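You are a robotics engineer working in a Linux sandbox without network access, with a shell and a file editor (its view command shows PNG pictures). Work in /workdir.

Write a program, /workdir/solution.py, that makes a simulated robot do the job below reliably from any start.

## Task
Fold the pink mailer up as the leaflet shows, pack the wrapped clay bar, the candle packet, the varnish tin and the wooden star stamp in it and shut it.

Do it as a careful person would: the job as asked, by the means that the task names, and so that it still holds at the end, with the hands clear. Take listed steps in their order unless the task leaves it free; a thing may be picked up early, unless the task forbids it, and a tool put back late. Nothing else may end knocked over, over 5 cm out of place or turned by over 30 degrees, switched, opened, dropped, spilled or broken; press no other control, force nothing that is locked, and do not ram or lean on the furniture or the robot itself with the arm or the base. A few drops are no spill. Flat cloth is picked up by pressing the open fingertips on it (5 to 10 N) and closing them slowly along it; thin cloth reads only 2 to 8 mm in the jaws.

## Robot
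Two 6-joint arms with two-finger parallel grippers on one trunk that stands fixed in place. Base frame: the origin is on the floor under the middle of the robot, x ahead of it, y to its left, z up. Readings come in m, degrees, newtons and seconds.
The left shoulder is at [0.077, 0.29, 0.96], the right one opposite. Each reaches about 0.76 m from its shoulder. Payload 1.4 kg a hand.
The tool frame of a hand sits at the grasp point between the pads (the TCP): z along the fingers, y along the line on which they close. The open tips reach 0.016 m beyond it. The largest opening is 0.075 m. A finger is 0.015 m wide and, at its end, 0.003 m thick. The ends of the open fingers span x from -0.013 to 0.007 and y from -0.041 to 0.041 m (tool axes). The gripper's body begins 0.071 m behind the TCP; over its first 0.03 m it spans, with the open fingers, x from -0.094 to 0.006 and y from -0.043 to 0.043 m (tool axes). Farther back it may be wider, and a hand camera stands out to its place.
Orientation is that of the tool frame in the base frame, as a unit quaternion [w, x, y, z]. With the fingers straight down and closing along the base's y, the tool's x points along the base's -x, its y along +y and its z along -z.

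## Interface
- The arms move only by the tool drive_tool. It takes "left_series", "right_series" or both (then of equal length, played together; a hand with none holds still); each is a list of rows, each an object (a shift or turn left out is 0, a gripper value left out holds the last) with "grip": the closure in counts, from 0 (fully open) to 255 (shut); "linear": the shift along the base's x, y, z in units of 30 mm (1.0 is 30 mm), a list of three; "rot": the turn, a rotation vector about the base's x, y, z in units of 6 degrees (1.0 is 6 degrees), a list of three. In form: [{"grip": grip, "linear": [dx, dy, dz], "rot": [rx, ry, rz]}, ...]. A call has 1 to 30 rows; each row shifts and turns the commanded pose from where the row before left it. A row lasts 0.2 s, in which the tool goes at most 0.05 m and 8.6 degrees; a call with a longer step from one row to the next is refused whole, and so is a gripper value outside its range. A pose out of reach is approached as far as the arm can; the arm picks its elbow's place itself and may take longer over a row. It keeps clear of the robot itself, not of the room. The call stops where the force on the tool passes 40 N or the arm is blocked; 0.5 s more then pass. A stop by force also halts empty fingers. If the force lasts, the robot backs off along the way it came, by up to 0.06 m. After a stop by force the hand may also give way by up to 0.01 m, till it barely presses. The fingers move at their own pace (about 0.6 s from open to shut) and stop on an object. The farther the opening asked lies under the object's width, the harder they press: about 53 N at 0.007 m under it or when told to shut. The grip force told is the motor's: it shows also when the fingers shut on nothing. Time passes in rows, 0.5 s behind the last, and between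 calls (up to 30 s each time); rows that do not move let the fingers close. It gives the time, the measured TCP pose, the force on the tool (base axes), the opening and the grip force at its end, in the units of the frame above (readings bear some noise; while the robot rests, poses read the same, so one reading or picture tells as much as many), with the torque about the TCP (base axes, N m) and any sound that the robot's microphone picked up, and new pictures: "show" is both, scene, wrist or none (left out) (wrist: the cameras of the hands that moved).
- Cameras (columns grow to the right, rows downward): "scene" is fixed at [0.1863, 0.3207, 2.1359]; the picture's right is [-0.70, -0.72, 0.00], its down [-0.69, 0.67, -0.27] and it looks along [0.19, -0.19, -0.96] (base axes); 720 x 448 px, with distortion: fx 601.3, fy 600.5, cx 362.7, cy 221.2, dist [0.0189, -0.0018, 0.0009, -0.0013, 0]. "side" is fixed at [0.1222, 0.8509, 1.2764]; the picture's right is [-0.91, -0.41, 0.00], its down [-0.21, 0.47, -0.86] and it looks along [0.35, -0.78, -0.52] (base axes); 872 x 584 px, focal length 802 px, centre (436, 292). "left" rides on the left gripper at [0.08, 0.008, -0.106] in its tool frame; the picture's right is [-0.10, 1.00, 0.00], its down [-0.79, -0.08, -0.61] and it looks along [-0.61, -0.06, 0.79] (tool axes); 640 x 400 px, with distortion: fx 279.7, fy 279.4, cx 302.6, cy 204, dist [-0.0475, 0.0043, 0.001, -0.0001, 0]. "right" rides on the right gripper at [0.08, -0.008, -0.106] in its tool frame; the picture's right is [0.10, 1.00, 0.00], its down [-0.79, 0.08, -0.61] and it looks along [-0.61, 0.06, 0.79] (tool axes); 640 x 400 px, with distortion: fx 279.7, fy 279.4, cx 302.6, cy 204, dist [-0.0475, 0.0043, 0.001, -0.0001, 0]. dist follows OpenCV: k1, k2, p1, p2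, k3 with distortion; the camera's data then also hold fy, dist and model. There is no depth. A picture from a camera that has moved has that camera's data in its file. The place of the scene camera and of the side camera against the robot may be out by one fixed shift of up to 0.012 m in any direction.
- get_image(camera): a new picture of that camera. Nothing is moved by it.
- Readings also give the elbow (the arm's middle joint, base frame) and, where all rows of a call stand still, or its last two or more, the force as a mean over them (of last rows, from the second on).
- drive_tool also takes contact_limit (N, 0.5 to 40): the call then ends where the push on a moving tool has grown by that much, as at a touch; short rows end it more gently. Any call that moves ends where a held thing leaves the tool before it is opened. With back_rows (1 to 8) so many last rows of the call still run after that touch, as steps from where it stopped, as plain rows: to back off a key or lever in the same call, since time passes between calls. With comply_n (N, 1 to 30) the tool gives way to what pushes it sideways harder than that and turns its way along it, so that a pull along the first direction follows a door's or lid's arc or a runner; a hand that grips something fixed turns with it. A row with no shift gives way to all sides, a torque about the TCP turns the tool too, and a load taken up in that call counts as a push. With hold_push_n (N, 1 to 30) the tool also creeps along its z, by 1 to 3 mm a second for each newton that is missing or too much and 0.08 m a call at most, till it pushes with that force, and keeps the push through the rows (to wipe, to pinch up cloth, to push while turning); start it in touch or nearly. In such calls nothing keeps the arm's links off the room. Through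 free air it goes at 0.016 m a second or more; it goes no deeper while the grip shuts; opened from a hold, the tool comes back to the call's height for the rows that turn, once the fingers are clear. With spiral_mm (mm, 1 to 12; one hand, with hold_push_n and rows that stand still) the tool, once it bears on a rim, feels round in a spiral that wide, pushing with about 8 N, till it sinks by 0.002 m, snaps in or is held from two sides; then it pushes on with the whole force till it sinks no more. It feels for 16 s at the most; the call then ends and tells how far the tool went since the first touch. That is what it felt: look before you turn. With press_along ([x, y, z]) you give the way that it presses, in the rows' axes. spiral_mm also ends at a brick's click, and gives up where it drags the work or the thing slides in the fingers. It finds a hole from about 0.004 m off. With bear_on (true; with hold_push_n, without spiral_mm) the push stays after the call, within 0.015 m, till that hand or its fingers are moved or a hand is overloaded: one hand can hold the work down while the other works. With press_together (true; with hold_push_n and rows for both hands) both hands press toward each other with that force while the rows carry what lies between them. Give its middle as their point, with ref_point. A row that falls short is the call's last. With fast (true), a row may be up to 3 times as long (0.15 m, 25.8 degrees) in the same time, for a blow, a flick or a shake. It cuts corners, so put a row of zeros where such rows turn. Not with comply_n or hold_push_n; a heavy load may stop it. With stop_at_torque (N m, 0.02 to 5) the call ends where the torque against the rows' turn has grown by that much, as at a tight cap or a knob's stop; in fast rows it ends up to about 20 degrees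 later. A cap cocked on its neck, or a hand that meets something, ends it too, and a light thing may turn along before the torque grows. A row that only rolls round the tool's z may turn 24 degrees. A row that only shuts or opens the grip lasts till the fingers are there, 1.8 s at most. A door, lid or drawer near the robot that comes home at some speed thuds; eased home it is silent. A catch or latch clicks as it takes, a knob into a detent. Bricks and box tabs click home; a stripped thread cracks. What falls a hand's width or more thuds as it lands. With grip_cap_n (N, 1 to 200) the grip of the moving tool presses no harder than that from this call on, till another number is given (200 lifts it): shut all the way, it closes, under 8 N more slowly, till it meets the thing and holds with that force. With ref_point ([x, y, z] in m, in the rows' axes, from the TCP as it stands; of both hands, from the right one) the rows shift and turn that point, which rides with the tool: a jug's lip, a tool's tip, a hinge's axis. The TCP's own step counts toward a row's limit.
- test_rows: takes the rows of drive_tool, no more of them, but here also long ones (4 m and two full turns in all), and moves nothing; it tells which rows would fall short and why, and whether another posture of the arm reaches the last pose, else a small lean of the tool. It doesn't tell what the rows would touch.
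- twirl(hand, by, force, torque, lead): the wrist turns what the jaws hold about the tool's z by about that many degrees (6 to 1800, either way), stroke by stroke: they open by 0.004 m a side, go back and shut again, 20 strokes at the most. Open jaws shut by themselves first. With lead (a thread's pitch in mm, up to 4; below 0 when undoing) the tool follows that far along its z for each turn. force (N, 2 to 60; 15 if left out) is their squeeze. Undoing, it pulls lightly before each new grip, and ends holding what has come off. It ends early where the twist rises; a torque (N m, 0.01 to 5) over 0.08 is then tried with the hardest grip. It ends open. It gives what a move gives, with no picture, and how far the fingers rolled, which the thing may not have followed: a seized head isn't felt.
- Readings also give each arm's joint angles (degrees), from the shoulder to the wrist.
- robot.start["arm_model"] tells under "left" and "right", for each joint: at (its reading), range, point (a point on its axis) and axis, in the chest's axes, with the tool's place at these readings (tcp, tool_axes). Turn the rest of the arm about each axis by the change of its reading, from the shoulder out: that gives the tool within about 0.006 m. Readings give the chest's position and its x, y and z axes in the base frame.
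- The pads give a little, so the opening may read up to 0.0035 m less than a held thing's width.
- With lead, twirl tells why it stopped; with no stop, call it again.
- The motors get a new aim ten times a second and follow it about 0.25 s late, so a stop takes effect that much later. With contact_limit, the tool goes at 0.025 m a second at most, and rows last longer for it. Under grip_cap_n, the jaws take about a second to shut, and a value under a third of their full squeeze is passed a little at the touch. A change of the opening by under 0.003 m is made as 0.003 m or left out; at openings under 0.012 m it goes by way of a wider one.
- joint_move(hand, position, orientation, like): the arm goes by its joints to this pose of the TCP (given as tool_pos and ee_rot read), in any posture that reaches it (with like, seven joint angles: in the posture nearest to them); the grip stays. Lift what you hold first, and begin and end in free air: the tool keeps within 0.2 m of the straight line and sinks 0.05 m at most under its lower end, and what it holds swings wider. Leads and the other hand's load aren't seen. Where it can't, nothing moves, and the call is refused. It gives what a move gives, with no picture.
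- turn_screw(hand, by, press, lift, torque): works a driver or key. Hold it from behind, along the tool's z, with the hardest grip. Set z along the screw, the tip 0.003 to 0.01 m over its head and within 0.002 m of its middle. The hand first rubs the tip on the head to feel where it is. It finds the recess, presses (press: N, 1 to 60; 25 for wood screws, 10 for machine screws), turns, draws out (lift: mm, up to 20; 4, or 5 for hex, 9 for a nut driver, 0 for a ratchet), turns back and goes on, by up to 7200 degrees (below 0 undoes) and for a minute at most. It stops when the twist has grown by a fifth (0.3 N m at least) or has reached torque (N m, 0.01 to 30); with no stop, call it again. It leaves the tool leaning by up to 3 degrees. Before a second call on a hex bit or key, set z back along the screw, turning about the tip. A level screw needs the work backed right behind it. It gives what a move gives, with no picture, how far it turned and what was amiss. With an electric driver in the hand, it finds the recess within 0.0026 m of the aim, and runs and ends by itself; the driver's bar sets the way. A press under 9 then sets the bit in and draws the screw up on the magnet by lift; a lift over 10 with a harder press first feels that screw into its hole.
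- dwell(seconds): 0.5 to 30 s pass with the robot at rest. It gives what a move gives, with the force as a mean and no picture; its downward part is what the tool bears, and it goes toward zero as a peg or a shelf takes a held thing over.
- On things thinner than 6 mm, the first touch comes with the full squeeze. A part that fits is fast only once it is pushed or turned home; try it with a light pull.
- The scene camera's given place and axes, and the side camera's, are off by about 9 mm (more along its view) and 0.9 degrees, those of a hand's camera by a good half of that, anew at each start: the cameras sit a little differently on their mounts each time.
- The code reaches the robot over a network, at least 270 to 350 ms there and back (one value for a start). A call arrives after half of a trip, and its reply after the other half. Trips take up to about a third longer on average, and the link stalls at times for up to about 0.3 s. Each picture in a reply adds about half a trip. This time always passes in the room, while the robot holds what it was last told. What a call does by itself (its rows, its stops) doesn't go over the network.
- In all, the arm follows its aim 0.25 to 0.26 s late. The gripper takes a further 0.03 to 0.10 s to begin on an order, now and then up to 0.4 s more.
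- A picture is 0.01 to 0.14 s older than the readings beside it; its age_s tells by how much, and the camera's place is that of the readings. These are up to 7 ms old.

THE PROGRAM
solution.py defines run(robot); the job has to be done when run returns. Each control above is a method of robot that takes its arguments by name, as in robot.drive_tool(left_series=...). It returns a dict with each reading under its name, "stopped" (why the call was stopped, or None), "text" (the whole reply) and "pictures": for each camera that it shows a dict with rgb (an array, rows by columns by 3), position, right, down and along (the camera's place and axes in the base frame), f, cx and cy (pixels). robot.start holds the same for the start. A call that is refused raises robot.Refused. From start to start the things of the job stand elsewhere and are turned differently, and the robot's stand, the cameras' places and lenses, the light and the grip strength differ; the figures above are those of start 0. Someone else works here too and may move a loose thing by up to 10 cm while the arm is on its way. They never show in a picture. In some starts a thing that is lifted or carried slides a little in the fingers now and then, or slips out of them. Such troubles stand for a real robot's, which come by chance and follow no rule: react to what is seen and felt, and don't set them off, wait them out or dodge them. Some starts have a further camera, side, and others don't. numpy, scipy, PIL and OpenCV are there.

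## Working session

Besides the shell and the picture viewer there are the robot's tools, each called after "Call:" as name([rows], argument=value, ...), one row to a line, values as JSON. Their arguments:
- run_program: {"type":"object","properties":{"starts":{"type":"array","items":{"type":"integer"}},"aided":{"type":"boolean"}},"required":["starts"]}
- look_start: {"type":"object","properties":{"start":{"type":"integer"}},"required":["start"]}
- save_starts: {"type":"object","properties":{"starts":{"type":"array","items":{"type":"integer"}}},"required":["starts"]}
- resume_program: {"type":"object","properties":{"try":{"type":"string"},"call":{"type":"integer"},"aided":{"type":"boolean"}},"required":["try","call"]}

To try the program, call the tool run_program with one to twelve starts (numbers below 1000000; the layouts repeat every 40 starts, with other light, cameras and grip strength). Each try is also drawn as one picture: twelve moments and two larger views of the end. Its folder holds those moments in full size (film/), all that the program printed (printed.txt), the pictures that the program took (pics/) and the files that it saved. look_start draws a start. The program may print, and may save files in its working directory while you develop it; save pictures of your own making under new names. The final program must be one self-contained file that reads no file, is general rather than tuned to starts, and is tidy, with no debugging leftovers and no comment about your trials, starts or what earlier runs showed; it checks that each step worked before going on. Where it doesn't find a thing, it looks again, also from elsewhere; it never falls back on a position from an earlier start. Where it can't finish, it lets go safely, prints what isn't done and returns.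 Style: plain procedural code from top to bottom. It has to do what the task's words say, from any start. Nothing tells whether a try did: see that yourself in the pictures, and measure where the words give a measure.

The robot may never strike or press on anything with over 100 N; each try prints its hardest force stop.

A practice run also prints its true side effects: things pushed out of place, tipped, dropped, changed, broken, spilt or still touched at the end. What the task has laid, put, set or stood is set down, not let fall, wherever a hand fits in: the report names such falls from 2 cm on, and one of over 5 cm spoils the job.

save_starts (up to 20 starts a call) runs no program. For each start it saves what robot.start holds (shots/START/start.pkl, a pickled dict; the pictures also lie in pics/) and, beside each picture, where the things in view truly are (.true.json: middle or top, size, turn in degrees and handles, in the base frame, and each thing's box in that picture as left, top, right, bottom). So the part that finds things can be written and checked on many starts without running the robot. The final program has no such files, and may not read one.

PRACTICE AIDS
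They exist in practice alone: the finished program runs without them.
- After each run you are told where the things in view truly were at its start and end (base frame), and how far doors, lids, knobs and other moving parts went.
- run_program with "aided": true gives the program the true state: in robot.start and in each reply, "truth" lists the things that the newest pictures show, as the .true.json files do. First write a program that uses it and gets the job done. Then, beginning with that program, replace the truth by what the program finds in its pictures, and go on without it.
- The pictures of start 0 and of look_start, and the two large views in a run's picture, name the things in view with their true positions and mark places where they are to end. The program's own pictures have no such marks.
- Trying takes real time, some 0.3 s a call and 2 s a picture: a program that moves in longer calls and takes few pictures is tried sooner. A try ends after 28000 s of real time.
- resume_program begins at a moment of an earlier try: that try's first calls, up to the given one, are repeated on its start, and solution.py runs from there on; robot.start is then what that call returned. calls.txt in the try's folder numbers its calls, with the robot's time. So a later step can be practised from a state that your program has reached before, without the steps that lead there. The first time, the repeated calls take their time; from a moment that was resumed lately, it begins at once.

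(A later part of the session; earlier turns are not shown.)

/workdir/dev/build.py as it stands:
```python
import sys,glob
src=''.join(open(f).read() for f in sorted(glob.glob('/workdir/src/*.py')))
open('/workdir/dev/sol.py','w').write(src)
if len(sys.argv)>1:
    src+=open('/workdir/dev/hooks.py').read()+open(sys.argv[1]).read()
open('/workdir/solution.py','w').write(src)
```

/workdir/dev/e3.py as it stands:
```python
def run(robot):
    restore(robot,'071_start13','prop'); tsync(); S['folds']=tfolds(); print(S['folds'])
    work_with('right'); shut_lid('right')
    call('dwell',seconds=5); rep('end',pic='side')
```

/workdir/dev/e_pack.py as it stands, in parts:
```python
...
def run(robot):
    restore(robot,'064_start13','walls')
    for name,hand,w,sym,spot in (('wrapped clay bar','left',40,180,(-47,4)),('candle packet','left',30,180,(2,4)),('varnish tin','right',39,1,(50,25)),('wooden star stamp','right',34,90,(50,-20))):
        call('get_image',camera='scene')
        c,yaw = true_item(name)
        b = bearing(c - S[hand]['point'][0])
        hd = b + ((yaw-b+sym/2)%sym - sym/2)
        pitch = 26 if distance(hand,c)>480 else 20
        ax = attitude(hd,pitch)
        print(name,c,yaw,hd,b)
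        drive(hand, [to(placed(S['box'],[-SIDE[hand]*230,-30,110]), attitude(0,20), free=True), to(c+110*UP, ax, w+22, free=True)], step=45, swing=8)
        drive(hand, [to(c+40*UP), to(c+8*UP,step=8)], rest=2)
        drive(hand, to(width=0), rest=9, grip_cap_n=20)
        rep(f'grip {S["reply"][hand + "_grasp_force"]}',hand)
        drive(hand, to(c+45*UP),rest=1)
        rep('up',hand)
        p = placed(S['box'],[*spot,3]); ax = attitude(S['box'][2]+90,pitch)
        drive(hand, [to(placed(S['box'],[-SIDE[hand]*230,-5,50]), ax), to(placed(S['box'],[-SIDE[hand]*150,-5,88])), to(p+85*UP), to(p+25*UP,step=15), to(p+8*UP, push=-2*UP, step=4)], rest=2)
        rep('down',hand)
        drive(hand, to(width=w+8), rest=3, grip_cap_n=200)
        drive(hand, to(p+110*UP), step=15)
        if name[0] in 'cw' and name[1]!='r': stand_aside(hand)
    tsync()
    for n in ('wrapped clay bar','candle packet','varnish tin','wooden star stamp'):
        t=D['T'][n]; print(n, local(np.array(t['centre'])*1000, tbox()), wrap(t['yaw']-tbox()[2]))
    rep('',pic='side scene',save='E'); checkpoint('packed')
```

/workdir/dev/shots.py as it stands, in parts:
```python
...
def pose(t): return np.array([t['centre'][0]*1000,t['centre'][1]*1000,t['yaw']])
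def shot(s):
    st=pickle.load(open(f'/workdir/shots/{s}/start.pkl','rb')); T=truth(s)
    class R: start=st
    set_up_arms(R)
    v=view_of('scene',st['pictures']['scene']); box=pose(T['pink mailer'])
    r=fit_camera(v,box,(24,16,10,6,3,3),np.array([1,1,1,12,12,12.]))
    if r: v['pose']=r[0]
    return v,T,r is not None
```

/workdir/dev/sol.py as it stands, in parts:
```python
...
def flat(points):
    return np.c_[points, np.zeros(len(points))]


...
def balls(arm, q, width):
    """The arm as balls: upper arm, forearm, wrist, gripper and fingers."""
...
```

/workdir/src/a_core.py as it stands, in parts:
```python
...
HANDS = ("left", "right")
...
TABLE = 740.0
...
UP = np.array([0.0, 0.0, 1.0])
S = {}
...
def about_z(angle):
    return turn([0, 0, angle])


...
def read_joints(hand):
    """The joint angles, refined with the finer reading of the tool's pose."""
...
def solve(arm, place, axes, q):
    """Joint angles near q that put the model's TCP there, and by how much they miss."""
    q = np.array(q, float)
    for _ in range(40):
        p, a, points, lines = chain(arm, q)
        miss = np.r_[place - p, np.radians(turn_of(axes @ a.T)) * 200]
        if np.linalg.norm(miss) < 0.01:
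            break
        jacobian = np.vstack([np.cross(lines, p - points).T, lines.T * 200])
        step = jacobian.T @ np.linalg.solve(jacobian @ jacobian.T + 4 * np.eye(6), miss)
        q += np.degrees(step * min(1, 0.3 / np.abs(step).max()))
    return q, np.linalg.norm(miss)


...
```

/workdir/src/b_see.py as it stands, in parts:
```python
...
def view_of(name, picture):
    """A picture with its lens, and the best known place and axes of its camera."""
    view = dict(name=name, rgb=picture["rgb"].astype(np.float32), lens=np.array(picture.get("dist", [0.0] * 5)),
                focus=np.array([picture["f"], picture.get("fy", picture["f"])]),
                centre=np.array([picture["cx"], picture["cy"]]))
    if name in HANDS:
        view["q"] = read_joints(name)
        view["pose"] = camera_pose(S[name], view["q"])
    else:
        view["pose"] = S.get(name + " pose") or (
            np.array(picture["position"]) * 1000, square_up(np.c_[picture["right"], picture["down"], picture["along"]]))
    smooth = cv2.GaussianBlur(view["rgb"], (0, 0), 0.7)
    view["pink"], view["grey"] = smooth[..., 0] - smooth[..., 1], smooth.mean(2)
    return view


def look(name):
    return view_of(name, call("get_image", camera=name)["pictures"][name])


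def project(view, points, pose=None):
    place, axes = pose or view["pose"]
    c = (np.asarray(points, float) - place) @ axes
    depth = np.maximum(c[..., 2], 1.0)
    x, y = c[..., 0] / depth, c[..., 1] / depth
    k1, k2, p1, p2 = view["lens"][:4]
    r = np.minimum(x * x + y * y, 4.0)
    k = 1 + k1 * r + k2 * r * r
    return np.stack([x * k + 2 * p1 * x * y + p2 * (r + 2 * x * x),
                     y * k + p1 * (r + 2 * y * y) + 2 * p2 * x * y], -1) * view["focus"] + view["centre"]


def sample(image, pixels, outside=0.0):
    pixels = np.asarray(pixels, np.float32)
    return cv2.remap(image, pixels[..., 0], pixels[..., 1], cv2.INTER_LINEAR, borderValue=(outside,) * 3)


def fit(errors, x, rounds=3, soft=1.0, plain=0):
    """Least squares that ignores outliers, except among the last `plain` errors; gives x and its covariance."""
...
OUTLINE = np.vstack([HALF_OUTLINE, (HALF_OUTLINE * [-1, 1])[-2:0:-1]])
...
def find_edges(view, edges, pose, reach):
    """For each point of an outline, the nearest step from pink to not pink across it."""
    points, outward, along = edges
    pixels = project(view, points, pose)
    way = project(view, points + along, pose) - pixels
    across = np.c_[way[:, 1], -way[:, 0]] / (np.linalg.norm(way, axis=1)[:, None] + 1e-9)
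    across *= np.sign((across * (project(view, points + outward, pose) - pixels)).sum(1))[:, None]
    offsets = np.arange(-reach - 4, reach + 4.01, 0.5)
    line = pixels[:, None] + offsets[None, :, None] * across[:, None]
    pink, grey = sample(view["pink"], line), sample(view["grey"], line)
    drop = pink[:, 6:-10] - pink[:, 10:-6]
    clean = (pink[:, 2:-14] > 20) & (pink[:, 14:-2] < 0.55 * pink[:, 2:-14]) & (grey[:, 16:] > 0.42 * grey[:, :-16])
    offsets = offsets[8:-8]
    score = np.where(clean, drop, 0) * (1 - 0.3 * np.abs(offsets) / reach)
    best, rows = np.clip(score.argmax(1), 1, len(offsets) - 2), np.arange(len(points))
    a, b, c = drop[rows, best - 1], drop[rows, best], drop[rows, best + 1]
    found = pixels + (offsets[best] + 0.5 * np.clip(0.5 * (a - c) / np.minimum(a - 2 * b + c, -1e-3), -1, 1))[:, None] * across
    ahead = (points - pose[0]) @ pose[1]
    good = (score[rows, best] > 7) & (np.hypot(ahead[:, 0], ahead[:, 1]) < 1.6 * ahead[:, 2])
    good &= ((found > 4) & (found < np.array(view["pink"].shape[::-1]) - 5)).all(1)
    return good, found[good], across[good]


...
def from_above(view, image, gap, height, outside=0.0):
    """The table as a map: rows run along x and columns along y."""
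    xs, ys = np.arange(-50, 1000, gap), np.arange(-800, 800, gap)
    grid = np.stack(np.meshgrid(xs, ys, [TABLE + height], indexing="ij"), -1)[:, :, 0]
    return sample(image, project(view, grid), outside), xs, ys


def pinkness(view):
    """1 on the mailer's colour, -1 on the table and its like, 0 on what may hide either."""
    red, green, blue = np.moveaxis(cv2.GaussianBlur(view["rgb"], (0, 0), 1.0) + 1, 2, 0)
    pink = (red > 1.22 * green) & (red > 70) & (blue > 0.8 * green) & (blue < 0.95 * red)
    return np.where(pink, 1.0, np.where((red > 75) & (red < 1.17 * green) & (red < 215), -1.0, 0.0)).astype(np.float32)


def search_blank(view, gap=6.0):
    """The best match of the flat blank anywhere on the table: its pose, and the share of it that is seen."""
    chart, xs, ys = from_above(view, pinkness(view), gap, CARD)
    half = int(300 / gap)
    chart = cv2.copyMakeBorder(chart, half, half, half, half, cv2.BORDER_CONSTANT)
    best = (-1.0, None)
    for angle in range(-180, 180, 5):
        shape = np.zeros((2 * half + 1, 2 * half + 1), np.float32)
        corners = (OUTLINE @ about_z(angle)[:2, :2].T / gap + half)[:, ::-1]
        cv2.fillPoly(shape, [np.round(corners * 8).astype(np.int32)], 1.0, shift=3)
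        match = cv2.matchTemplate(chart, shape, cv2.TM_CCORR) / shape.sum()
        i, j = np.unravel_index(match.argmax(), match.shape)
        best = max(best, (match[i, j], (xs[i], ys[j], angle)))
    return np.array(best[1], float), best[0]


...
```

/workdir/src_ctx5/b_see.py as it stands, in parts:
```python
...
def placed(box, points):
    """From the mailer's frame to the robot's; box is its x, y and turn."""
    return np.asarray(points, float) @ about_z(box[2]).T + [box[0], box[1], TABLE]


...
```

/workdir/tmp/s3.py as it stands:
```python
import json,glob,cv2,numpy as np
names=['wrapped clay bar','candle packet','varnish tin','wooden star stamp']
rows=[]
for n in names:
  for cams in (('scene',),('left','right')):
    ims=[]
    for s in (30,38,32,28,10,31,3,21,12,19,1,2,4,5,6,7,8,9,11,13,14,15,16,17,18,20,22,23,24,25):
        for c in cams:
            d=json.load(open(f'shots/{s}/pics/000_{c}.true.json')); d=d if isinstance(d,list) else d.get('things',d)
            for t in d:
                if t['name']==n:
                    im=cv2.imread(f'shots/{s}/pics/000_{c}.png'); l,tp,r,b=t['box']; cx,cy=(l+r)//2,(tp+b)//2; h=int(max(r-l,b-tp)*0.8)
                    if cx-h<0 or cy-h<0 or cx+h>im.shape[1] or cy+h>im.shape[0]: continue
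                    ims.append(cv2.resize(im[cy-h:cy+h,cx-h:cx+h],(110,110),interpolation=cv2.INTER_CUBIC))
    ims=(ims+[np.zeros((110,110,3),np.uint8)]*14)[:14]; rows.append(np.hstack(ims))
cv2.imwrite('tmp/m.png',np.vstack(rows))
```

View /workdir/tmp/m.png

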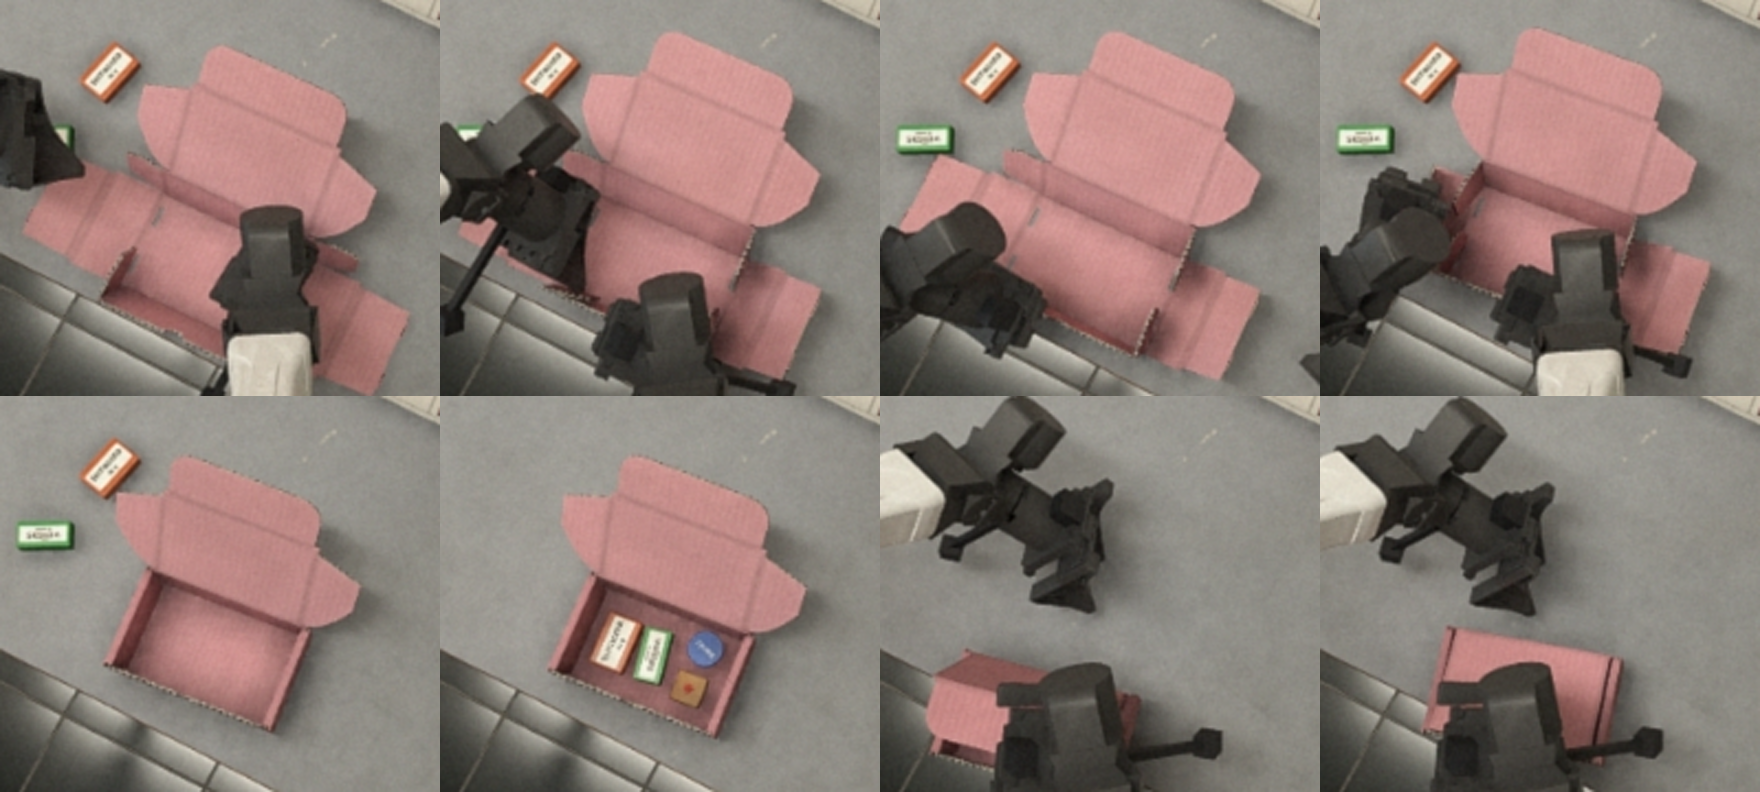

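```bash
cd /workdir; sed -i "s/if t\['name'\]==n:/if t['name']==n and 'box' in t:/" tmp/s3.py; python3 tmp/s3.py && echo ok
```

```text
ok
```

View /workdir/tmp/m.png

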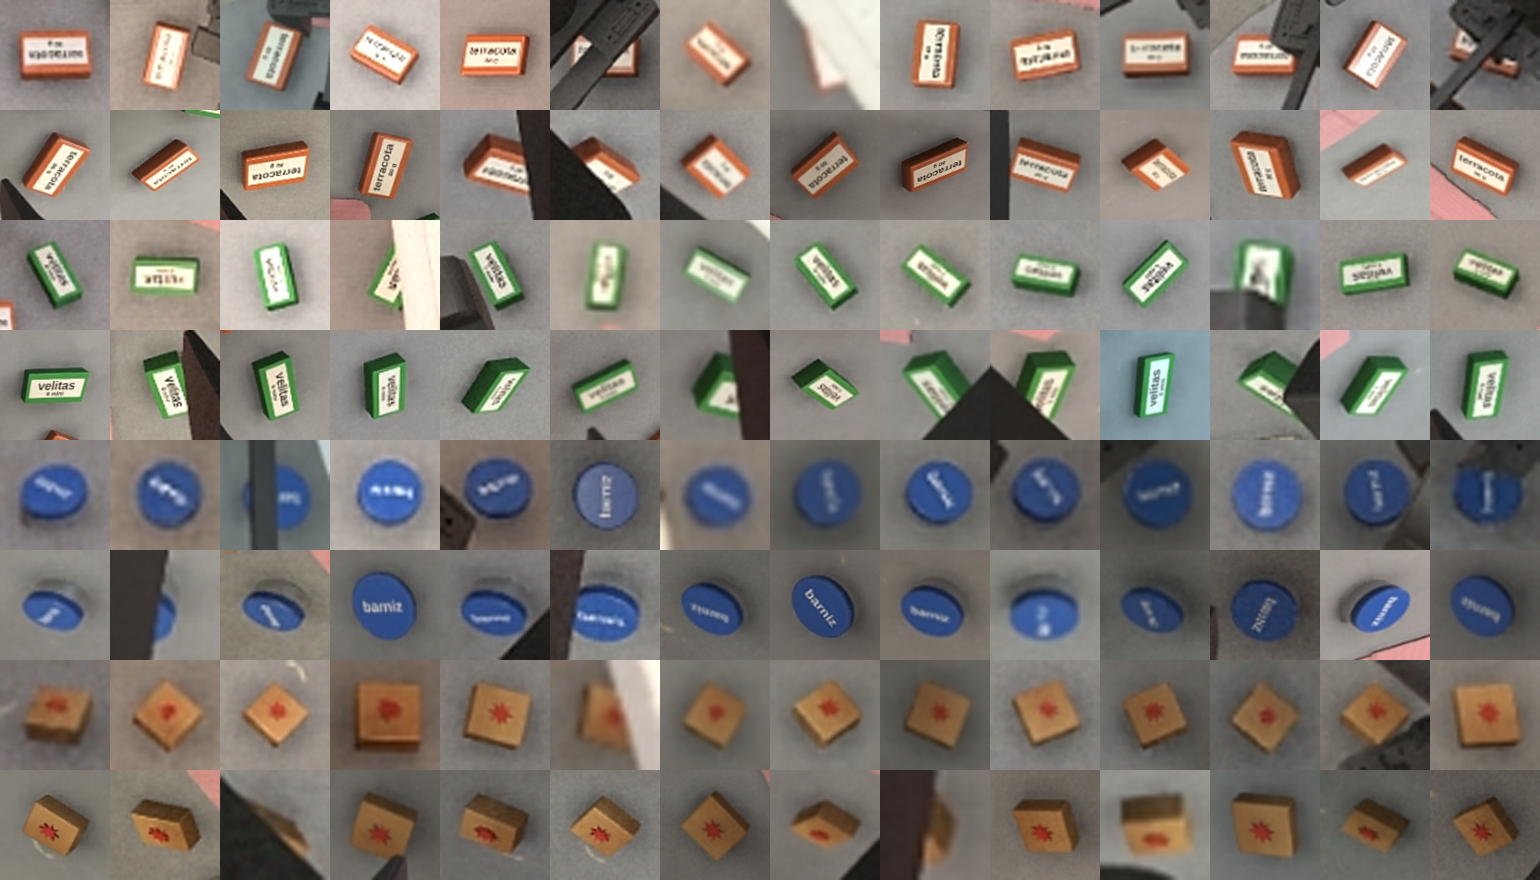

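```bash
cd /workdir; cp -r src src_ctx7; python3 - <<'E'
s=open('src/b_see.py').read()
old=s[s.index('    smooth = cv2.GaussianBlur(view["rgb"], (0, 0), 0.7)'):s.index('def look(name):')]
new='''    view["hidden"] = hidden_by_arms(view)
    smooth = cv2.GaussianBlur(view["rgb"], (0, 0), 0.7) + 3
    smooth *= table_colour(view, smooth) ** -1 * 128
    red, green, blue = np.moveaxis(smooth, 2, 0)
    view.update(pink=red - green, grey=smooth.mean(2), tint=np.log(np.dstack([red, blue]) / green[..., None]))
    return view


def hidden_by_arms(view):
    mask = np.zeros(view["rgb"].shape[:2], np.uint8)
    for hand in HANDS:
        for *centre, radius in balls(S[hand], read_joints(hand), S["reply"][hand + "_width"] * 1000) if hand != view["name"] else []:
            ahead = (centre - view["pose"][0]) @ view["pose"][1]
            if ahead[2] > max(40, 0.5 * np.hypot(*ahead[:2])):
                cv2.circle(mask, project(view, centre).astype(int).tolist(), int((radius + 12) * view["focus"][0] / ahead[2]), 1, -1)
    return mask


def table_colour(view, rgb):
    """The usual colour of the bare table in a picture; all colours are taken relative to it."""
    spots = np.mgrid[300:640:8, -520:520:8, TABLE:TABLE + 1].reshape(3, -1).T
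    pixels = project(view, spots)[None]
    colours = sample(rgb, pixels)[0][sample(view["hidden"], pixels, 1)[0] == 0]
    colours = colours[(colours.min(1) > 45) & (colours[:, 0] < 1.3 * colours[:, 1])]
    return np.median(colours, 0) if len(colours) > 30 else np.full(3, 128, np.float32)


'''
s=s.replace(old,new)
old=s[s.index('def pinkness(view):'):s.index('def search_blank(')]
new='''def is_pink(view):
    red, blue = np.moveaxis(view["tint"], 2, 0)
    return (red > 0.17) & (blue > -0.15 - 0.1 * red) & (blue < 0.75 * red) & (view["grey"] > 35)


def is_table(view):
    return (np.abs(view["tint"]).max(2) < 0.085) & (view["grey"] > 70) & (view["grey"] < 175)


def pinkness(view):
    """1 on the mailer's colour, -1 on the table and its like, 0 on what may hide either."""
    clear = (view["grey"] > 60) & (view["tint"][..., 0] < 0.13) & (view["hidden"] == 0)
    return is_pink(view).astype(np.float32) - clear


'''
s=s.replace(old,new)
s=s.replace('''    good &= ((found > 4) & (found < np.array(view["pink"].shape[::-1]) - 5)).all(1)
''','''    good &= ((found > 4) & (found < np.array(view["pink"].shape[::-1]) - 5)).all(1)
    good &= sample(view["hidden"], found[None])[0] == 0
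''')
s=s.replace('''    xs, ys = np.arange(-50, 1000, gap), np.arange(-800, 800, gap)
    grid = np.stack(np.meshgrid(xs, ys, [TABLE + height], indexing="ij"), -1)[:, :, 0]
    return sample(image, project(view, grid), outside), xs, ys
''','''    xs, ys = np.arange(-50, 1000, gap), np.arange(-800, 800, gap)
    grid = np.stack(np.meshgrid(xs, ys, [TABLE + height], indexing="ij"), -1)[:, :, 0]
    return sample(image.astype(np.float32), project(view, grid), outside), xs, ys
''')
s=s.replace('''    r = np.minimum(x * x + y * y, 4.0)''','''    r = np.minimum(x * x + y * y, 4.0)''')
open('src/b_see.py','w').write(s)
open('src/b_things.py','w').write('''

# ---------------------------------------------------------------- the table and what is on it

GRID = 5.0


def chart(views, test):
    """The share of the pictures in which each place on the table passes a test."""
    votes = sum(from_above(view, np.dstack([test(view), np.ones_like(view["hidden"])]) * (view["hidden"] == 0)[..., None], GRID, 0)[0]
                for view in views)
    return votes[..., 0] / np.maximum(votes[..., 1], 0.5), votes[..., 1] > 0.5


def cells(points):
    """Column and row in a chart."""
    return np.round((np.asarray(points)[..., 1::-1] + [800, 50]) / GRID).astype(np.int32)


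def places(mask):
    return np.argwhere(mask) * GRID - [50, 800]


def footprint(box, margin):
    mask = np.zeros((int(1050 / GRID), int(1600 / GRID)), np.uint8)
    outline = cells(placed(box, flat(OUTLINE)))
    cv2.fillPoly(mask, [outline], 1)
    return cv2.polylines(mask, [outline], True, 1, int(2 * margin / GRID)) > 0


def find_table(views, box):
    """Note the table's near edge, and how much bare table there is about each place."""
    share, seen = chart(views, is_table)
    blank = footprint(box, 12)
    middle = slice(*cells([[0, box[1] - 450], [0, box[1] + 450]])[:, 0].clip(0))
    counted = (seen & ~blank)[:, middle]
    rows = (share[:, middle] * counted).sum(1) / np.maximum(counted.sum(1), 20)
    near = max(range(*cells([[130, 0], [430, 0]])[:, 1]), key=lambda i: rows[i:i + 10].mean() - rows[i - 4:i].mean())
    S["edge"] = near * GRID - 50
    bare = cv2.medianBlur(((share > 0.45) | blank).astype(np.uint8), 5)
    for item in S["items"].values():
        cv2.circle(bare, cells(item).tolist(), int(60 / GRID), 1, -1)
    bare[:near] = 0
    S["bare"] = cv2.distanceTransform(bare, cv2.DIST_L2, 5) * GRID


def find_leaflet(view, box):
    """Note where the leaflet stands, by the lowest of its pink drawings; False where they are not seen."""
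    pink = (chart([view], is_pink)[0] > 0.6) & ~footprint(box, 12)
    points = places(cv2.morphologyEx(pink.astype(np.uint8), cv2.MORPH_OPEN, np.ones((3, 3))))
    points = points[(points[:, 0] > box[0] + 100) & (np.abs(points[:, 1] - box[1]) < 500)]
    if len(points) < 150:
        return False
    depth = {angle: points @ about_z(angle)[:2, 0] for angle in range(-20, 21)}
    angle = min(depth, key=lambda a: np.percentile(depth[a], 15) - depth[a].min() - 0.2 * np.ptp(
        (points @ about_z(a)[:2, 1])[depth[a] < depth[a].min() + 25]))
    across = (points @ about_z(angle)[:2, 1])[depth[angle] < depth[angle].min() + 70]
    foot = about_z(angle)[:2, :2] @ [depth[angle].min() - 16, (across.min() + across.max()) / 2]
    S["leaflet"] = np.r_[foot, angle]
    S["fixtures"] = placed(S["leaflet"], [(0.45 * way, y, 0.89 * way) for way in range(0, 321, 20) for y in range(-220, 221, 20)])
    return True


# Length, width, the heights between which it is coloured, that colour, and whether it has a white label.
ITEMS = {"clay bar": (62, 40, 1, 18, (0.72, -0.7), True),
         "candle packet": (60, 30, 1, 18, (-0.68, -0.73), True),
         "varnish tin": (39, 39, 12, 19, (-0.72, 0.7), False),
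         "star stamp": (34, 34, 1, 18, (0.55, -0.83), False)}
COMPASS = np.array([about_z(angle)[:2, 0] for angle in range(0, 360, 15)])


def item_shape(name):
    length, width, low, top = ITEMS[name][:4]
    ring = COMPASS * length / 2 if name == "varnish tin" else np.array([(1, 1), (1, -1), (-1, -1), (-1, 1)]) * [length / 2, width / 2]
    return np.vstack([flat(ring) + z * UP for z in (low, top)])


def on_level(view, pixel, height):
    """The point at a height over the table that a pixel shows."""
    ideal = cv2.undistortPoints(np.array([[(pixel - view["centre"]) / view["focus"]]], float), np.eye(3), view["lens"])[0, 0]
    place, sight = view["pose"][0], view["pose"][1] @ np.r_[ideal, 1]
    return place + sight * (TABLE + height - place[2]) / min(sight[2], -1e-3)


def find_item(view, name, near, within, floor=0.0):
    """The pose of a thing that the picture shows whole, no further than that from a place; or None."""
    tint, labelled = np.array(ITEMS[name][4]), ITEMS[name][5]
    strength = view["tint"] @ tint
    coloured = (strength > 0.22) & (strength > 0.85 * np.linalg.norm(view["tint"], axis=2)) & (view["grey"] > 22)
    joined = cv2.morphologyEx(coloured.astype(np.uint8), cv2.MORPH_CLOSE, np.ones((5, 5)))
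    shape, best = item_shape(name) + floor * UP, (np.inf, None)
    for contour in cv2.findContours(joined, cv2.RETR_EXTERNAL, cv2.CHAIN_APPROX_SIMPLE)[0]:
        hull = cv2.convexHull(contour)[:, 0]
        middle = on_level(view, (hull.min(0) + hull.max(0)) / 2, floor + 12)
        if len(hull) < 4 or np.linalg.norm(middle[:2] - near[:2]) > within or middle[0] < 120:
            continue
        expected = cv2.contourArea(cv2.convexHull(project(view, placed([*middle[:2], 0], shape)).astype(np.float32)))
        filled = coloured[cv2.fillConvexPoly(np.zeros_like(joined), hull, 1) > 0].mean()
        if not 0.5 < cv2.contourArea(hull) / expected < 1.8 or (filled > 0.9 if labelled else filled < 0.7):
            continue
        spans = (hull @ COMPASS.T).max(0) + 0.3
        pixel = np.linalg.norm(middle - view["pose"][0]) / view["focus"][0]

        def errors(x):
            return np.r_[(project(view, placed(x, shape)) @ COMPASS.T).max(0) + x[3] - spans, 2 * x[3], 0.003 * x[2]]
        start = min(([*middle[:2], angle, 0] for angle in range(-90, 90, 15)), key=lambda x: np.square(errors(x)).sum())
        x = fit(errors, start, 4, 1.0, 2)[0]
        misfit = np.sqrt(np.mean(errors(x) ** 2)) / (0.7 + 1.0 / pixel)
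        if misfit < 1:
            best = min(best, (misfit + np.linalg.norm(x[:2] - near[:2]) / 500, x[:3]), key=lambda found: found[0])
    return best[1]
''')
E
python3 dev/build.py dev/e3.py
cat > tmp/s3.py <<'E'
import sys; sys.path.insert(0,'/workdir')
from dev.shots import *
import time
N={'clay bar':'wrapped clay bar','candle packet':'candle packet','varnish tin':'varnish tin','star stamp':'wooden star stamp'}
ims=[]
for s in range(40):
    v,T,ok=shot(s); box=pose(T['pink mailer']); o=f'{s} {"" if ok else "NOFIT"}'; t0=time.time()
    for n,tn in N.items():
        p=find_item(v,n,box,620)
        if p is not None: S['items'][n]=p
        if tn not in T: o+=f' {n[:3]}:?{p is not None}'; continue
        t=pose(T[tn]); hid=v['hidden'][tuple(np.clip(project(v,placed(t,[0,0,18])).astype(int)[::-1],0,np.array(v['hidden'].shape)-1))]
        sym={'varnish tin':1,'star stamp':90}.get(n,180)
        o+=f' {n[:3]}:'+(('hid' if hid else 'MISS') if p is None else f'{np.linalg.norm(p[:2]-t[:2]):.0f}/{(p[2]-t[2]+sym/2)%sym-sym/2:.0f}')
    find_table([v],box); lf=find_leaflet(v,box)
    print(o,S['edge'],S.get('leaflet'),f'{time.time()-t0:.1f}s')
    m,xs,ys=from_above(v,v['rgb'],5.0,0); m=np.ascontiguousarray(m.astype(np.uint8)[:,:,::-1])
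    m[S['bare']>50,1]=200
    cv2.line(m,cells([S['edge'],-800]).tolist(),cells([S['edge'],800]).tolist(),(0,255,255))
    if lf: cv2.line(m,*cells(placed(S['leaflet'],[[0,-205,0],[0,205,0]])).tolist(),(255,0,0))
    m=np.ascontiguousarray(m[::-1,::-1]); cv2.putText(m,str(s),(5,15),0,0.6,(0,255,255),2); ims.append(m[:190])
for k in range(2): cv2.imwrite(f'tmp/top{k}.png',np.vstack([np.hstack(ims[20*k+5*i:20*k+5*i+5]) for i in range(4)]))
E
export OMP_NUM_THREADS=1 OPENBLAS_NUM_THREADS=1; python3 tmp/s3.py
```

```text
0  cla:2/-1 can:1/-2 var:2/0 sta:hid 300.0 [757.9  35.1 -10. ] 0.2s
1  cla:1/2 can:hid var:2/-0 sta:3/0 200.0 [673.9  30.7  -1. ] 0.1s
2  cla:MISS can:2/1 var:1/0 sta:2/-1 300.0 [757.5 -19.8 -15. ] 0.1s
3  cla:4/3 can:2/-1 var:3/-0 sta:MISS 190.0 [664.1 -74.1  -1. ] 0.1s
4  cla:2/-2 can:3/-2 var:2/0 sta:2/-0 200.0 [664.  -87.5   0. ] 0.1s
5  cla:hid can:hid var:1/0 sta:1/1 250.0 [708.6 -50.9   1. ] 0.1s
6  cla:3/2 can:2/-1 var:0/0 sta:1/-2 200.0 [684.   91.1  -4. ] 0.2s
7  cla:hid can:3/-0 var:1/-0 sta:2/1 165.0 [777.1   5.6  -9. ] 0.1s
8  cla:hid can:1/3 var:0/0 sta:1/-6 195.0 [ 659.9 -159.3   -4. ] 0.1s
9  cla:1/-0 can:2/-2 var:1/0 sta:hid 200.0 [684.3  18.9  -6. ] 0.1s
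10  cla:1/2 can:hid var:2/-0 sta:1/4 250.0 [ 734.6 -123.9   -6. ] 0.2s
11  cla:0/-1 can:MISS var:1/0 sta:1/-1 300.0 [748.8  16.7   1. ] 0.1s
12  cla:1/0 can:1/1 var:1/0 sta:2/0 350.0 [ 793.7 -233.5    1. ] 0.2s
13  cla:2/-0 can:2/1 var:1/0 sta:2/0 350.0 [811.    7.3  -7. ] 0.1s
14  cla:2/1 can:hid var:2/0 sta:hid 200.0 [671.7 -16.6  -6. ] 0.1s
15  cla:1/-2 can:2/-1 var:2/0 sta:3/3 200.0 [ 673.7 -161.8   -1. ] 0.1s
16  cla:hid can:2/1 var:3/-0 sta:2/4 300.0 [767.1 -22.7 -11. ] 0.1s
17  cla:hid can:0/1 var:2/0 sta:2/-4 170.0 [660.1  -3.   -3. ] 0.2s
18  cla:hid can:hid var:2/0 sta:2/-3 200.0 [675.9 -70.9  -6. ] 0.3s
19  cla:1/-1 can:0/1 var:1/0 sta:hid 200.0 [683.6 -94.2  -5. ] 0.2s
20  cla:hid can:1/0 var:1/0 sta:1/1 250.0 [716.2  36.6  -6. ] 0.3s
21  cla:hid can:5/3 var:4/0 sta:2/-4 165.0 [613.7 -48.2  -5. ] 0.3s
22  cla:1/1 can:hid var:1/-0 sta:2/-2 300.0 [748.9 -29.  -15. ] 0.1s
23  cla:hid can:MISS var:2/-0 sta:1/-2 235.0 [735.9   4.1  -6. ] 0.2s
24  cla:hid can:2/0 var:2/0 sta:3/-4 150.0 [601.2 -85.1  -4. ] 0.2s
25  cla:1/1 can:0/-0 var:4/0 sta:hid 165.0 [628.9  45.7  -8. ] 0.1s
26  cla:hid can:1/1 var:1/0 sta:1/1 250.0 [704.7  -3.6  -2. ] 0.2s
27  cla:hid can:hid var:0/-0 sta:hid 245.0 [ 707.5 -136.6   -9. ] 0.1s
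28  cla:1/2 can:1/-2 var:3/-0 sta:4/2 305.0 [774.1  79.   -2. ] 0.1s
29  cla:hid can:2/2 var:1/-0 sta:0/-2 175.0 [ 617.9 -138.3  -11. ] 0.1s
30  cla:2/1 can:1/2 var:0/-0 sta:1/-7 245.0 [ 728.4 -171.8   -1. ] 0.1s
31  cla:hid can:1/-0 var:2/-0 sta:2/4 220.0 [ 762.8 -159.6    2. ] 0.1s
32  cla:1/-0 can:hid var:hid sta:hid 165.0 [ 618.3 -243.1    5. ] 0.2s
33  cla:hid can:MISS var:4/-0 sta:4/1 180.0 [ 584.3 -232.7  -19. ] 0.1s
34  cla:1/0 can:2/-0 var:hid sta:2/-1 175.0 [582.7  -0.5   5. ] 0.1s
35  cla:1/2 can:MISS var:1/0 sta:1/-4 200.0 [ 644.5 -111.   -13. ] 0.1s
36  cla:hid can:2/2 var:2/-0 sta:2/4 300.0 [761.8 -49.3  -8. ] 0.1s
37  cla:2/-1 can:1/-0 var:2/0 sta:hid 195.0 [659.2  26.9  -2. ] 0.2s
38  cla:0/4 can:1/-0 var:1/-0 sta:2/-4 300.0 [ 740.9 -230.3  -14. ] 0.2s
39  cla:3/-1 can:4/-2 var:4/0 sta:3/-3 295.0 [ 759. -200.    0.] 0.1s
```

View /workdir/tmp/top0.png

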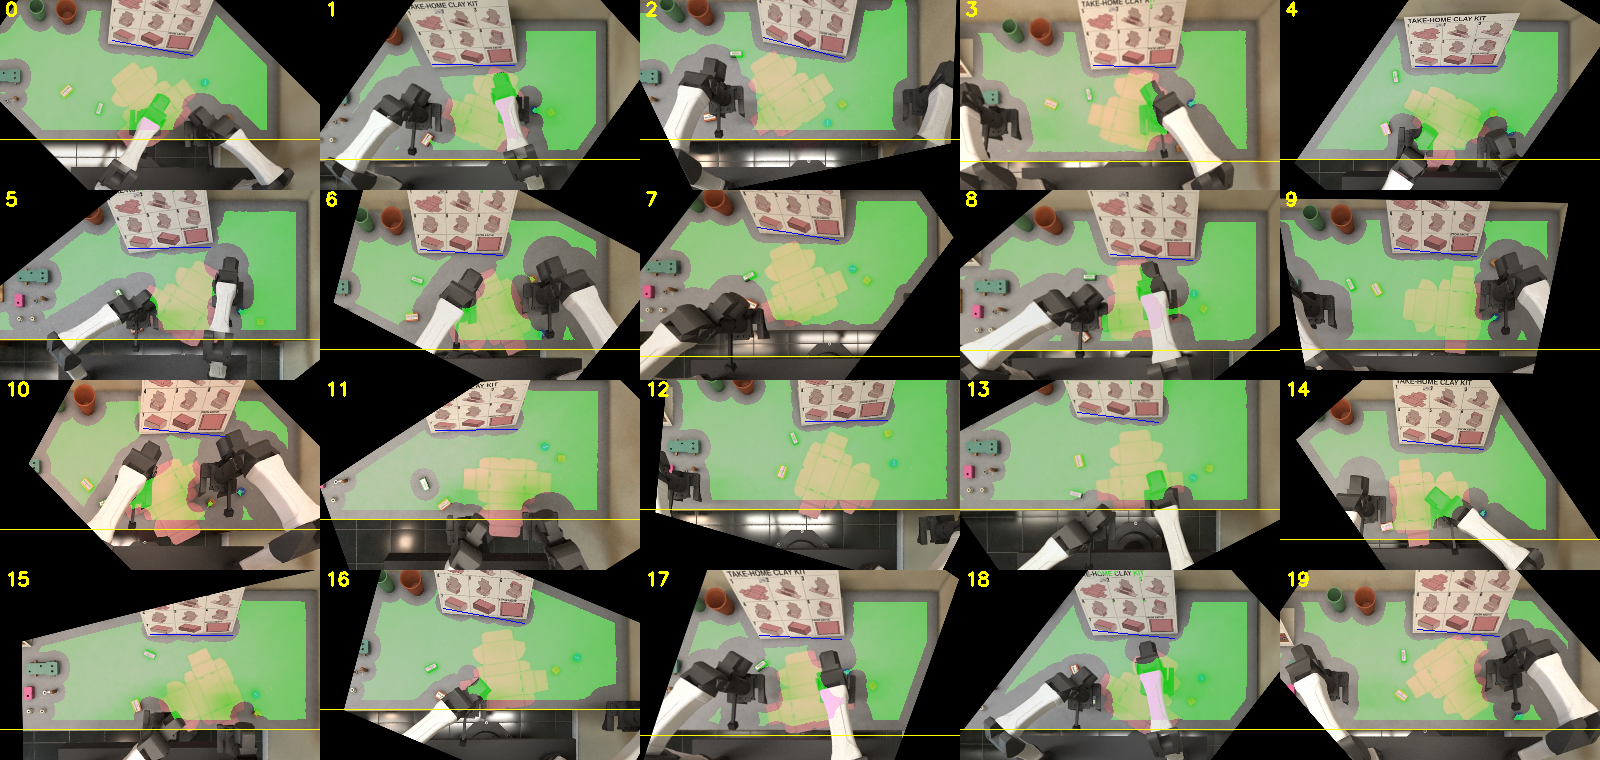

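```bash
cd /workdir; python3 - <<'E'
s=open('src/b_things.py').read()
s=s.replace("key=lambda i: rows[i:i + 10].mean() - rows[i - 4:i].mean())","key=lambda i: rows[i:i + 10].mean() ** 3 - rows[i - 4:i].mean() ** 3)")
a=s.index('    depth = {angle: points'); b=s.index('    S["fixtures"] = placed')
s=s[:a]+'''    cream = np.log(view["grey"]) - 2 * view["tint"][..., 1]
    lines, feet = np.mgrid[-4:5:8, -180:181:10, 0:1].reshape(3, 2, -1).transpose(1, 2, 0), []
    for angle in range(-20, 21):
        depth, across = (points @ about_z(angle)[:2, :2]).T
        across = across[depth < depth.min() + 70]
        feet += [(*about_z(angle)[:2, :2] @ [depth.min() - gap, (across.min() + across.max()) / 2], angle) for gap in range(6, 36, 4)]
    S["leaflet"] = np.array(max(feet, key=lambda foot: np.diff(sample(cream, project(view, placed(foot, lines))), axis=0).clip(-0.3, 0.3).sum()))
'''+s[b:]
open('src/b_things.py','w').write(s)
E
python3 dev/build.py dev/e3.py; export OMP_NUM_THREADS=1 OPENBLAS_NUM_THREADS=1; python3 tmp/s3.py | sed -E 's/cla.*sta:[^ ]* //' | tr '\n' ';'
cat > tmp/s4.py <<'E'
import sys; sys.path.insert(0,'/workdir')
from dev.shots import *
ims=[]
for s,n,tn in ((11,'candle packet','candle packet'),(35,'candle packet','candle packet'),(2,'clay bar','wrapped clay bar'),(21,'candle packet','candle packet'),(33,'candle packet','candle packet')):
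    v,T,ok=shot(s); c=project(v,placed(pose(T[tn]),[0,0,10])).astype(int)
    tint=np.array(ITEMS[n][4]); st=v['tint']@tint; col=(st>0.22)&(st>0.85*np.linalg.norm(v['tint'],axis=2))
    cr=lambda a: cv2.resize(a[c[1]-24:c[1]+24,c[0]-24:c[0]+24].astype(np.uint8),None,fx=5,fy=5,interpolation=0)
    ims.append(np.vstack([cr(v['rgb'][:,:,::-1]),cr(np.dstack([col*255,np.clip(st*400,0,255),0*st]))]))
cv2.imwrite('tmp/m.png',np.hstack(ims))
E
python3 tmp/s4.py
```

```text
0  300.0 [758.5  30.9  -6. ] 0.3s;1  200.0 [670.5  28.3   2. ] 0.3s;2  300.0 [752.  -23.2 -10. ] 0.2s;3  195.0 [663.7 -79.5   4. ] 0.2s;4  205.0 [664. -89.   2.] 0.2s;5  250.0 [705.7 -56.4   7. ] 0.2s;6  205.0 [681.   87.5   0. ] 0.2s;7  300.0 [774.3   2.   -3. ] 0.2s;8  200.0 [ 657.5 -161.7   -1. ] 0.2s;9  200.0 [681.   12.5   0. ] 0.1s;10  250.0 [ 733.9 -136.2    1. ] 0.1s;11  300.0 [752.6  14.    5. ] 0.1s;12  350.0 [ 795.1 -238.8    6. ] 0.3s;13  350.0 [811.    2.5   0. ] 0.1s;14  200.0 [673.1 -20.6  -2. ] 0.2s;15  205.0 [ 675.6 -163.9    2. ] 0.2s;16  305.0 [765.  -29.1  -5. ] 0.2s;17  200.0 [659.9  -7.5   3. ] 0.2s;18  200.0 [677.1 -76.    1. ] 0.2s;19  200.0 [ 685. -100.    0.] 0.1s;20  250.0 [714.1  31.3   1. ] 0.1s;21  170.0 [615.7 -50.   -3. ] 0.2s;22  305.0 [746.3 -34.3  -8. ] 0.2s;23  250.0 [732.6   0.7  -1. ] 0.2s;24  155.0 [594.  -86.8  -1. ] 0.2s;25  405.0 [624.8  39.7  -2. ] 0.2s;26  250.0 [699.5  -9.4   5. ] 0.2s;27  245.0 [ 706.6 -139.8   -4. ] 0.2s;28  305.0 [774.8  74.3   3. ] 0.2s;29  175.0 [ 616.5 -144.1   -4. ] 0.2s;30  250.0 [ 732.3 -173.1    1. ] 0.2s;31  300.0 [ 760.7 -162.9    5. ] 0.2s;32  170.0 [ 620.3 -242.9    5. ] 0.1s;33  185.0 [ 579.6 -234.9  -14. ] 0.1s;34  180.0 [586.1  -7.4  11. ] 0.2s;35  200.0 [ 644.4 -116.5   -8. ] 0.2s;36  300.0 [759.2 -53.5  -2. ] 0.2s;37  200.0 [661.2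  16.9   5. ] 0.2s;38  300.0 [ 742.8 -234.9  -10. ] 0.2s;39  300.0 [ 758.  -207.6    7. ] 0.2s;
```

View /workdir/tmp/m.png

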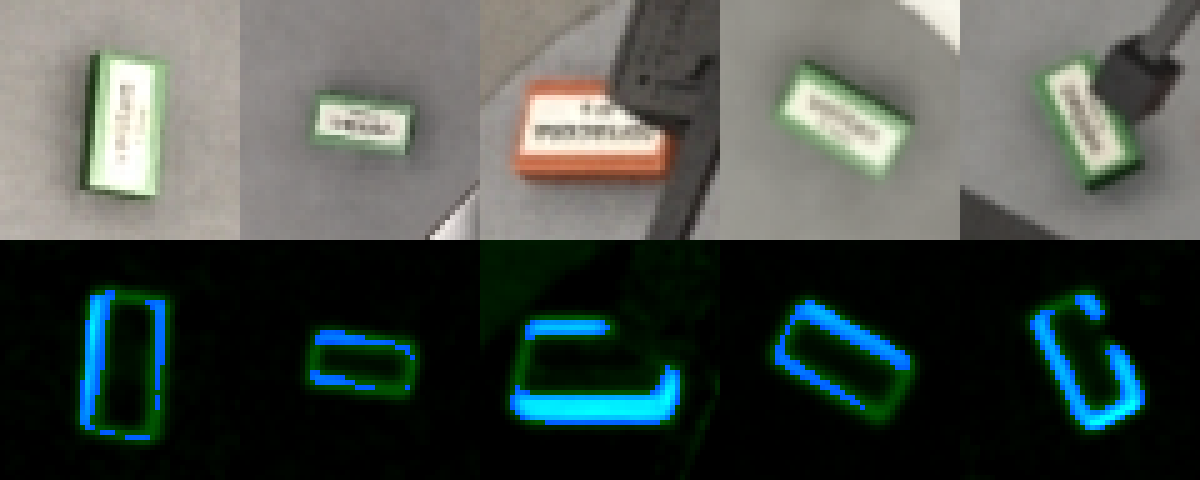

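```bash
cd /workdir; python3 - <<'E'
s=open('src/b_things.py').read()
a=s.index('    strength = view["tint"] @ tint'); b=s.index('        middle = on_level')
s=s[:a]+'''    strength = view["tint"] @ tint * (view["grey"] > 22)
    strength *= strength > 0.85 * np.linalg.norm(view["tint"], axis=2)
    patches = [(cv2.convexHull(contour)[:, 0], strength > level) for level in (0.12, 0.24) for contour in cv2.findContours(
        cv2.morphologyEx(np.uint8(strength > level), cv2.MORPH_CLOSE, np.ones((5, 5))), cv2.RETR_EXTERNAL, cv2.CHAIN_APPROX_SIMPLE)[0]
        if cv2.contourArea(cv2.convexHull(contour)) > 50]
    shape, best = item_shape(name) + floor * UP, (np.inf, None)
    for hull, coloured in patches:
'''+s[b:]
s=s.replace("for level in (0.12, 0.24) for contour in","for level in (0.12, 0.24) for contour in")
s=s.replace('''    patches = [(cv2.convexHull(contour)[:, 0], strength > level) for level in (0.12, 0.24) for contour in cv2.findContours(
        cv2.morphologyEx(np.uint8(strength > level), cv2.MORPH_CLOSE, np.ones((5, 5))), cv2.RETR_EXTERNAL, cv2.CHAIN_APPROX_SIMPLE)[0]
        if cv2.contourArea(cv2.convexHull(contour)) > 50]
''','''    patches = [(hull, coloured) for coloured in (strength > 0.12, strength > 0.24) for hull in hulls_of(coloured)]
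''')
s=s.replace('''def find_item(''','''def hulls_of(mask):
    joined = cv2.morphologyEx(mask.astype(np.uint8), cv2.MORPH_CLOSE, np.ones((5, 5)))
    hulls = [cv2.convexHull(contour)[:, 0] for contour in cv2.findContours(joined, cv2.RETR_EXTERNAL, cv2.CHAIN_APPROX_SIMPLE)[0]]
    return [hull for hull in hulls if cv2.contourArea(hull) > 50]


def find_item(''')
s=s.replace("if len(hull) < 4 or np.linalg","if np.linalg").replace("np.zeros_like(joined)","np.zeros_like(view[\"hidden\"])")
s=s.replace("[[130, 0], [430, 0]]","[[130, 0], [placed(box, [0, 55, 0])[0] - 40, 0]]")
open('src/b_things.py','w').write(s)
E
python3 dev/build.py dev/e3.py; export OMP_NUM_THREADS=1 OPENBLAS_NUM_THREADS=1; python3 tmp/s3.py | sed -E 's/\[.*//' | tr '\n' ';'; echo; for r in 044 045 054 059 064 071; do grep -E "pinch|firm|light|shut|crimp|turned|grip" runs/${r}_start13/out.txt | sed -E 's/ R\[[^]]*\]//g; s/ +/ /g; s/\| M.*//' | cut -c1-130; done
```

```text
0  cla:2/-1 can:1/-1 var:2/-0 sta:hid 300.0 ;1  cla:1/2 can:hid var:2/-0 sta:3/1 200.0 ;2  cla:MISS can:1/1 var:1/-0 sta:2/-1 300.0 ;3  cla:2/3 can:3/-1 var:3/0 sta:MISS 195.0 ;4  cla:2/-1 can:3/-2 var:2/0 sta:2/-1 205.0 ;5  cla:hid can:hid var:1/0 sta:2/-0 250.0 ;6  cla:2/2 can:2/-0 var:0/0 sta:1/-3 205.0 ;7  cla:hid can:2/1 var:1/0 sta:2/-0 300.0 ;8  cla:654/-40 can:2/2 var:0/0 sta:1/2 200.0 ;9  cla:1/-1 can:2/-2 var:1/-0 sta:hid 200.0 ;10  cla:1/2 can:hid var:1/-0 sta:1/4 250.0 ;11  cla:1/-0 can:1/1 var:1/0 sta:1/-1 300.0 ;12  cla:1/0 can:2/1 var:2/0 sta:2/1 350.0 ;13  cla:2/-1 can:2/1 var:0/0 sta:1/0 350.0 ;14  cla:1/0 can:hid var:3/-0 sta:hid 200.0 ;15  cla:2/-1 can:3/-0 var:2/-0 sta:2/2 205.0 ;16  cla:hid can:2/0 var:3/0 sta:2/4 305.0 ;17  cla:hid can:1/1 var:1/0 sta:3/-3 200.0 ;18  cla:hid can:hid var:2/-0 sta:2/-2 200.0 ;19  cla:2/-1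 can:1/0 var:1/0 sta:hid 200.0 ;20  cla:hid can:1/-1 var:0/0 sta:1/-1 250.0 ;21  cla:hid can:3/2 var:4/0 sta:2/-3 170.0 ;22  cla:1/2 can:hid var:1/-0 sta:2/-1 305.0 ;23  cla:hid can:MISS var:2/-0 sta:1/-2 250.0 ;24  cla:hid can:3/-0 var:1/-0 sta:3/-2 155.0 ;25  cla:1/1 can:1/-0 var:4/0 sta:hid 165.0 ;26  cla:hid can:1/2 var:1/-0 sta:1/0 250.0 ;27  cla:hid can:hid var:0/0 sta:hid 245.0 ;28  cla:1/2 can:2/-2 var:3/-0 sta:4/2 305.0 ;29  cla:hid can:2/1 var:1/0 sta:1/-0 175.0 ;30  cla:2/-1 can:1/2 var:1/-0 sta:1/-8 250.0 ;31  cla:hid can:1/-0 var:2/0 sta:2/3 300.0 ;32  cla:1/0 can:hid var:hid sta:hid 170.0 ;33  cla:hid can:2/-2 var:4/-0 sta:4/1 185.0 ;34  cla:0/1 can:2/0 var:hid sta:3/-0 180.0 ;35  cla:1/2 can:2/1 var:0/-0 sta:1/3 200.0 ;36  cla:hid can:2/2 var:2/-0 sta:2/4 300.0 ;37  cla:2/-0 can:1/-0 var:2/0 sta:hid 200.0 ;38  cla:1/3 can:1/-0 var:1/-0 sta:2/3 300.0 ;39  cla:4/-2 can:4/-2 var:4/-0 sta:3/5 300.0 ;
[66] pinch |l [ -2.2 186.3 87.2] e[-2.1 7.4 -8. ] F[ 0 -2 -1] w2 
[80] pinch2 |r [ 2.5 -60.5 52.1] e[ 2.6 -1. -1. ] F[2 2 0] w2 
[113] turned |r [ -0.9 -56.5 24.7] e[-0.9 1.6 0.3] F[-1 -1 4] w2 
[120] turned |l [ 0.6 -56.7 25.5] e[0.7 1.3 1.1] F[-2 -1 5] w2 
[205] light 4.5 |l [-139.2 13.3 22.6] e[-49.1 -4.5 -5.3] F[ 7 2 -5] w11 
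[210] firm 6.9 |l [-143.7 10.3 10.5] e[-53.6 -1.5 0.6] F[ 6 -1 -19] w8 
[240] shut |r [61.7 17.9 46.6] e[-28.7 18. 28.6] F[ 2 3 -9] w0 
[207] light 7.9 |l [-91.5 13. 22.6] e[-1.4 -1.9 -3.2] F[ 0 1 -1] w3 
[225] firm 54.2 |l [-94.8 5.4 9.9] e[-4.4 -4.2 -5.7] F[ 0 0 -14] w2 
[247] shut 6.2 |r [86.8 2.9 33.2] e[-3.5 3. 1.2] F[0 0 0] w17 
[293] shut 53.7 |l [-89.9 2.9 26.8] e[0.4 3. 8.8] F[ 1 1 -3] w8 
== checkpoint shut call 293 clock 530
 grip: before [ 2. -0.1 1. ] after [-0.1 -0.2 0.6]
[373] pinch |r [ 40.3 129. 162.2] e[ 0.3 4.2 -0.4] F[-1 3 -3] w2 |l [-54.8 -58.7 22. ] e[-4.6 -1.4 -3.2] F[-1 -1 -9] w2 
[390] crimp |l [-65.5 46.9 114.3] e[-2.5 -0.2 1.8] F[ 1 0 -2] w5 |r [ 37.8 19. 174.1] e[-2.2 -3.8 0.4] F[ 0 0 -7] w2 
[404] crimp |r [ 64. 47.6 109.7] e[ 1. 0.5 -2.8] F[ 1 -1 1] w4 |l [-64.1 47.1 112.4] e[-1. 0.1 -0. ] F[ 1 1 -7] w5 
```

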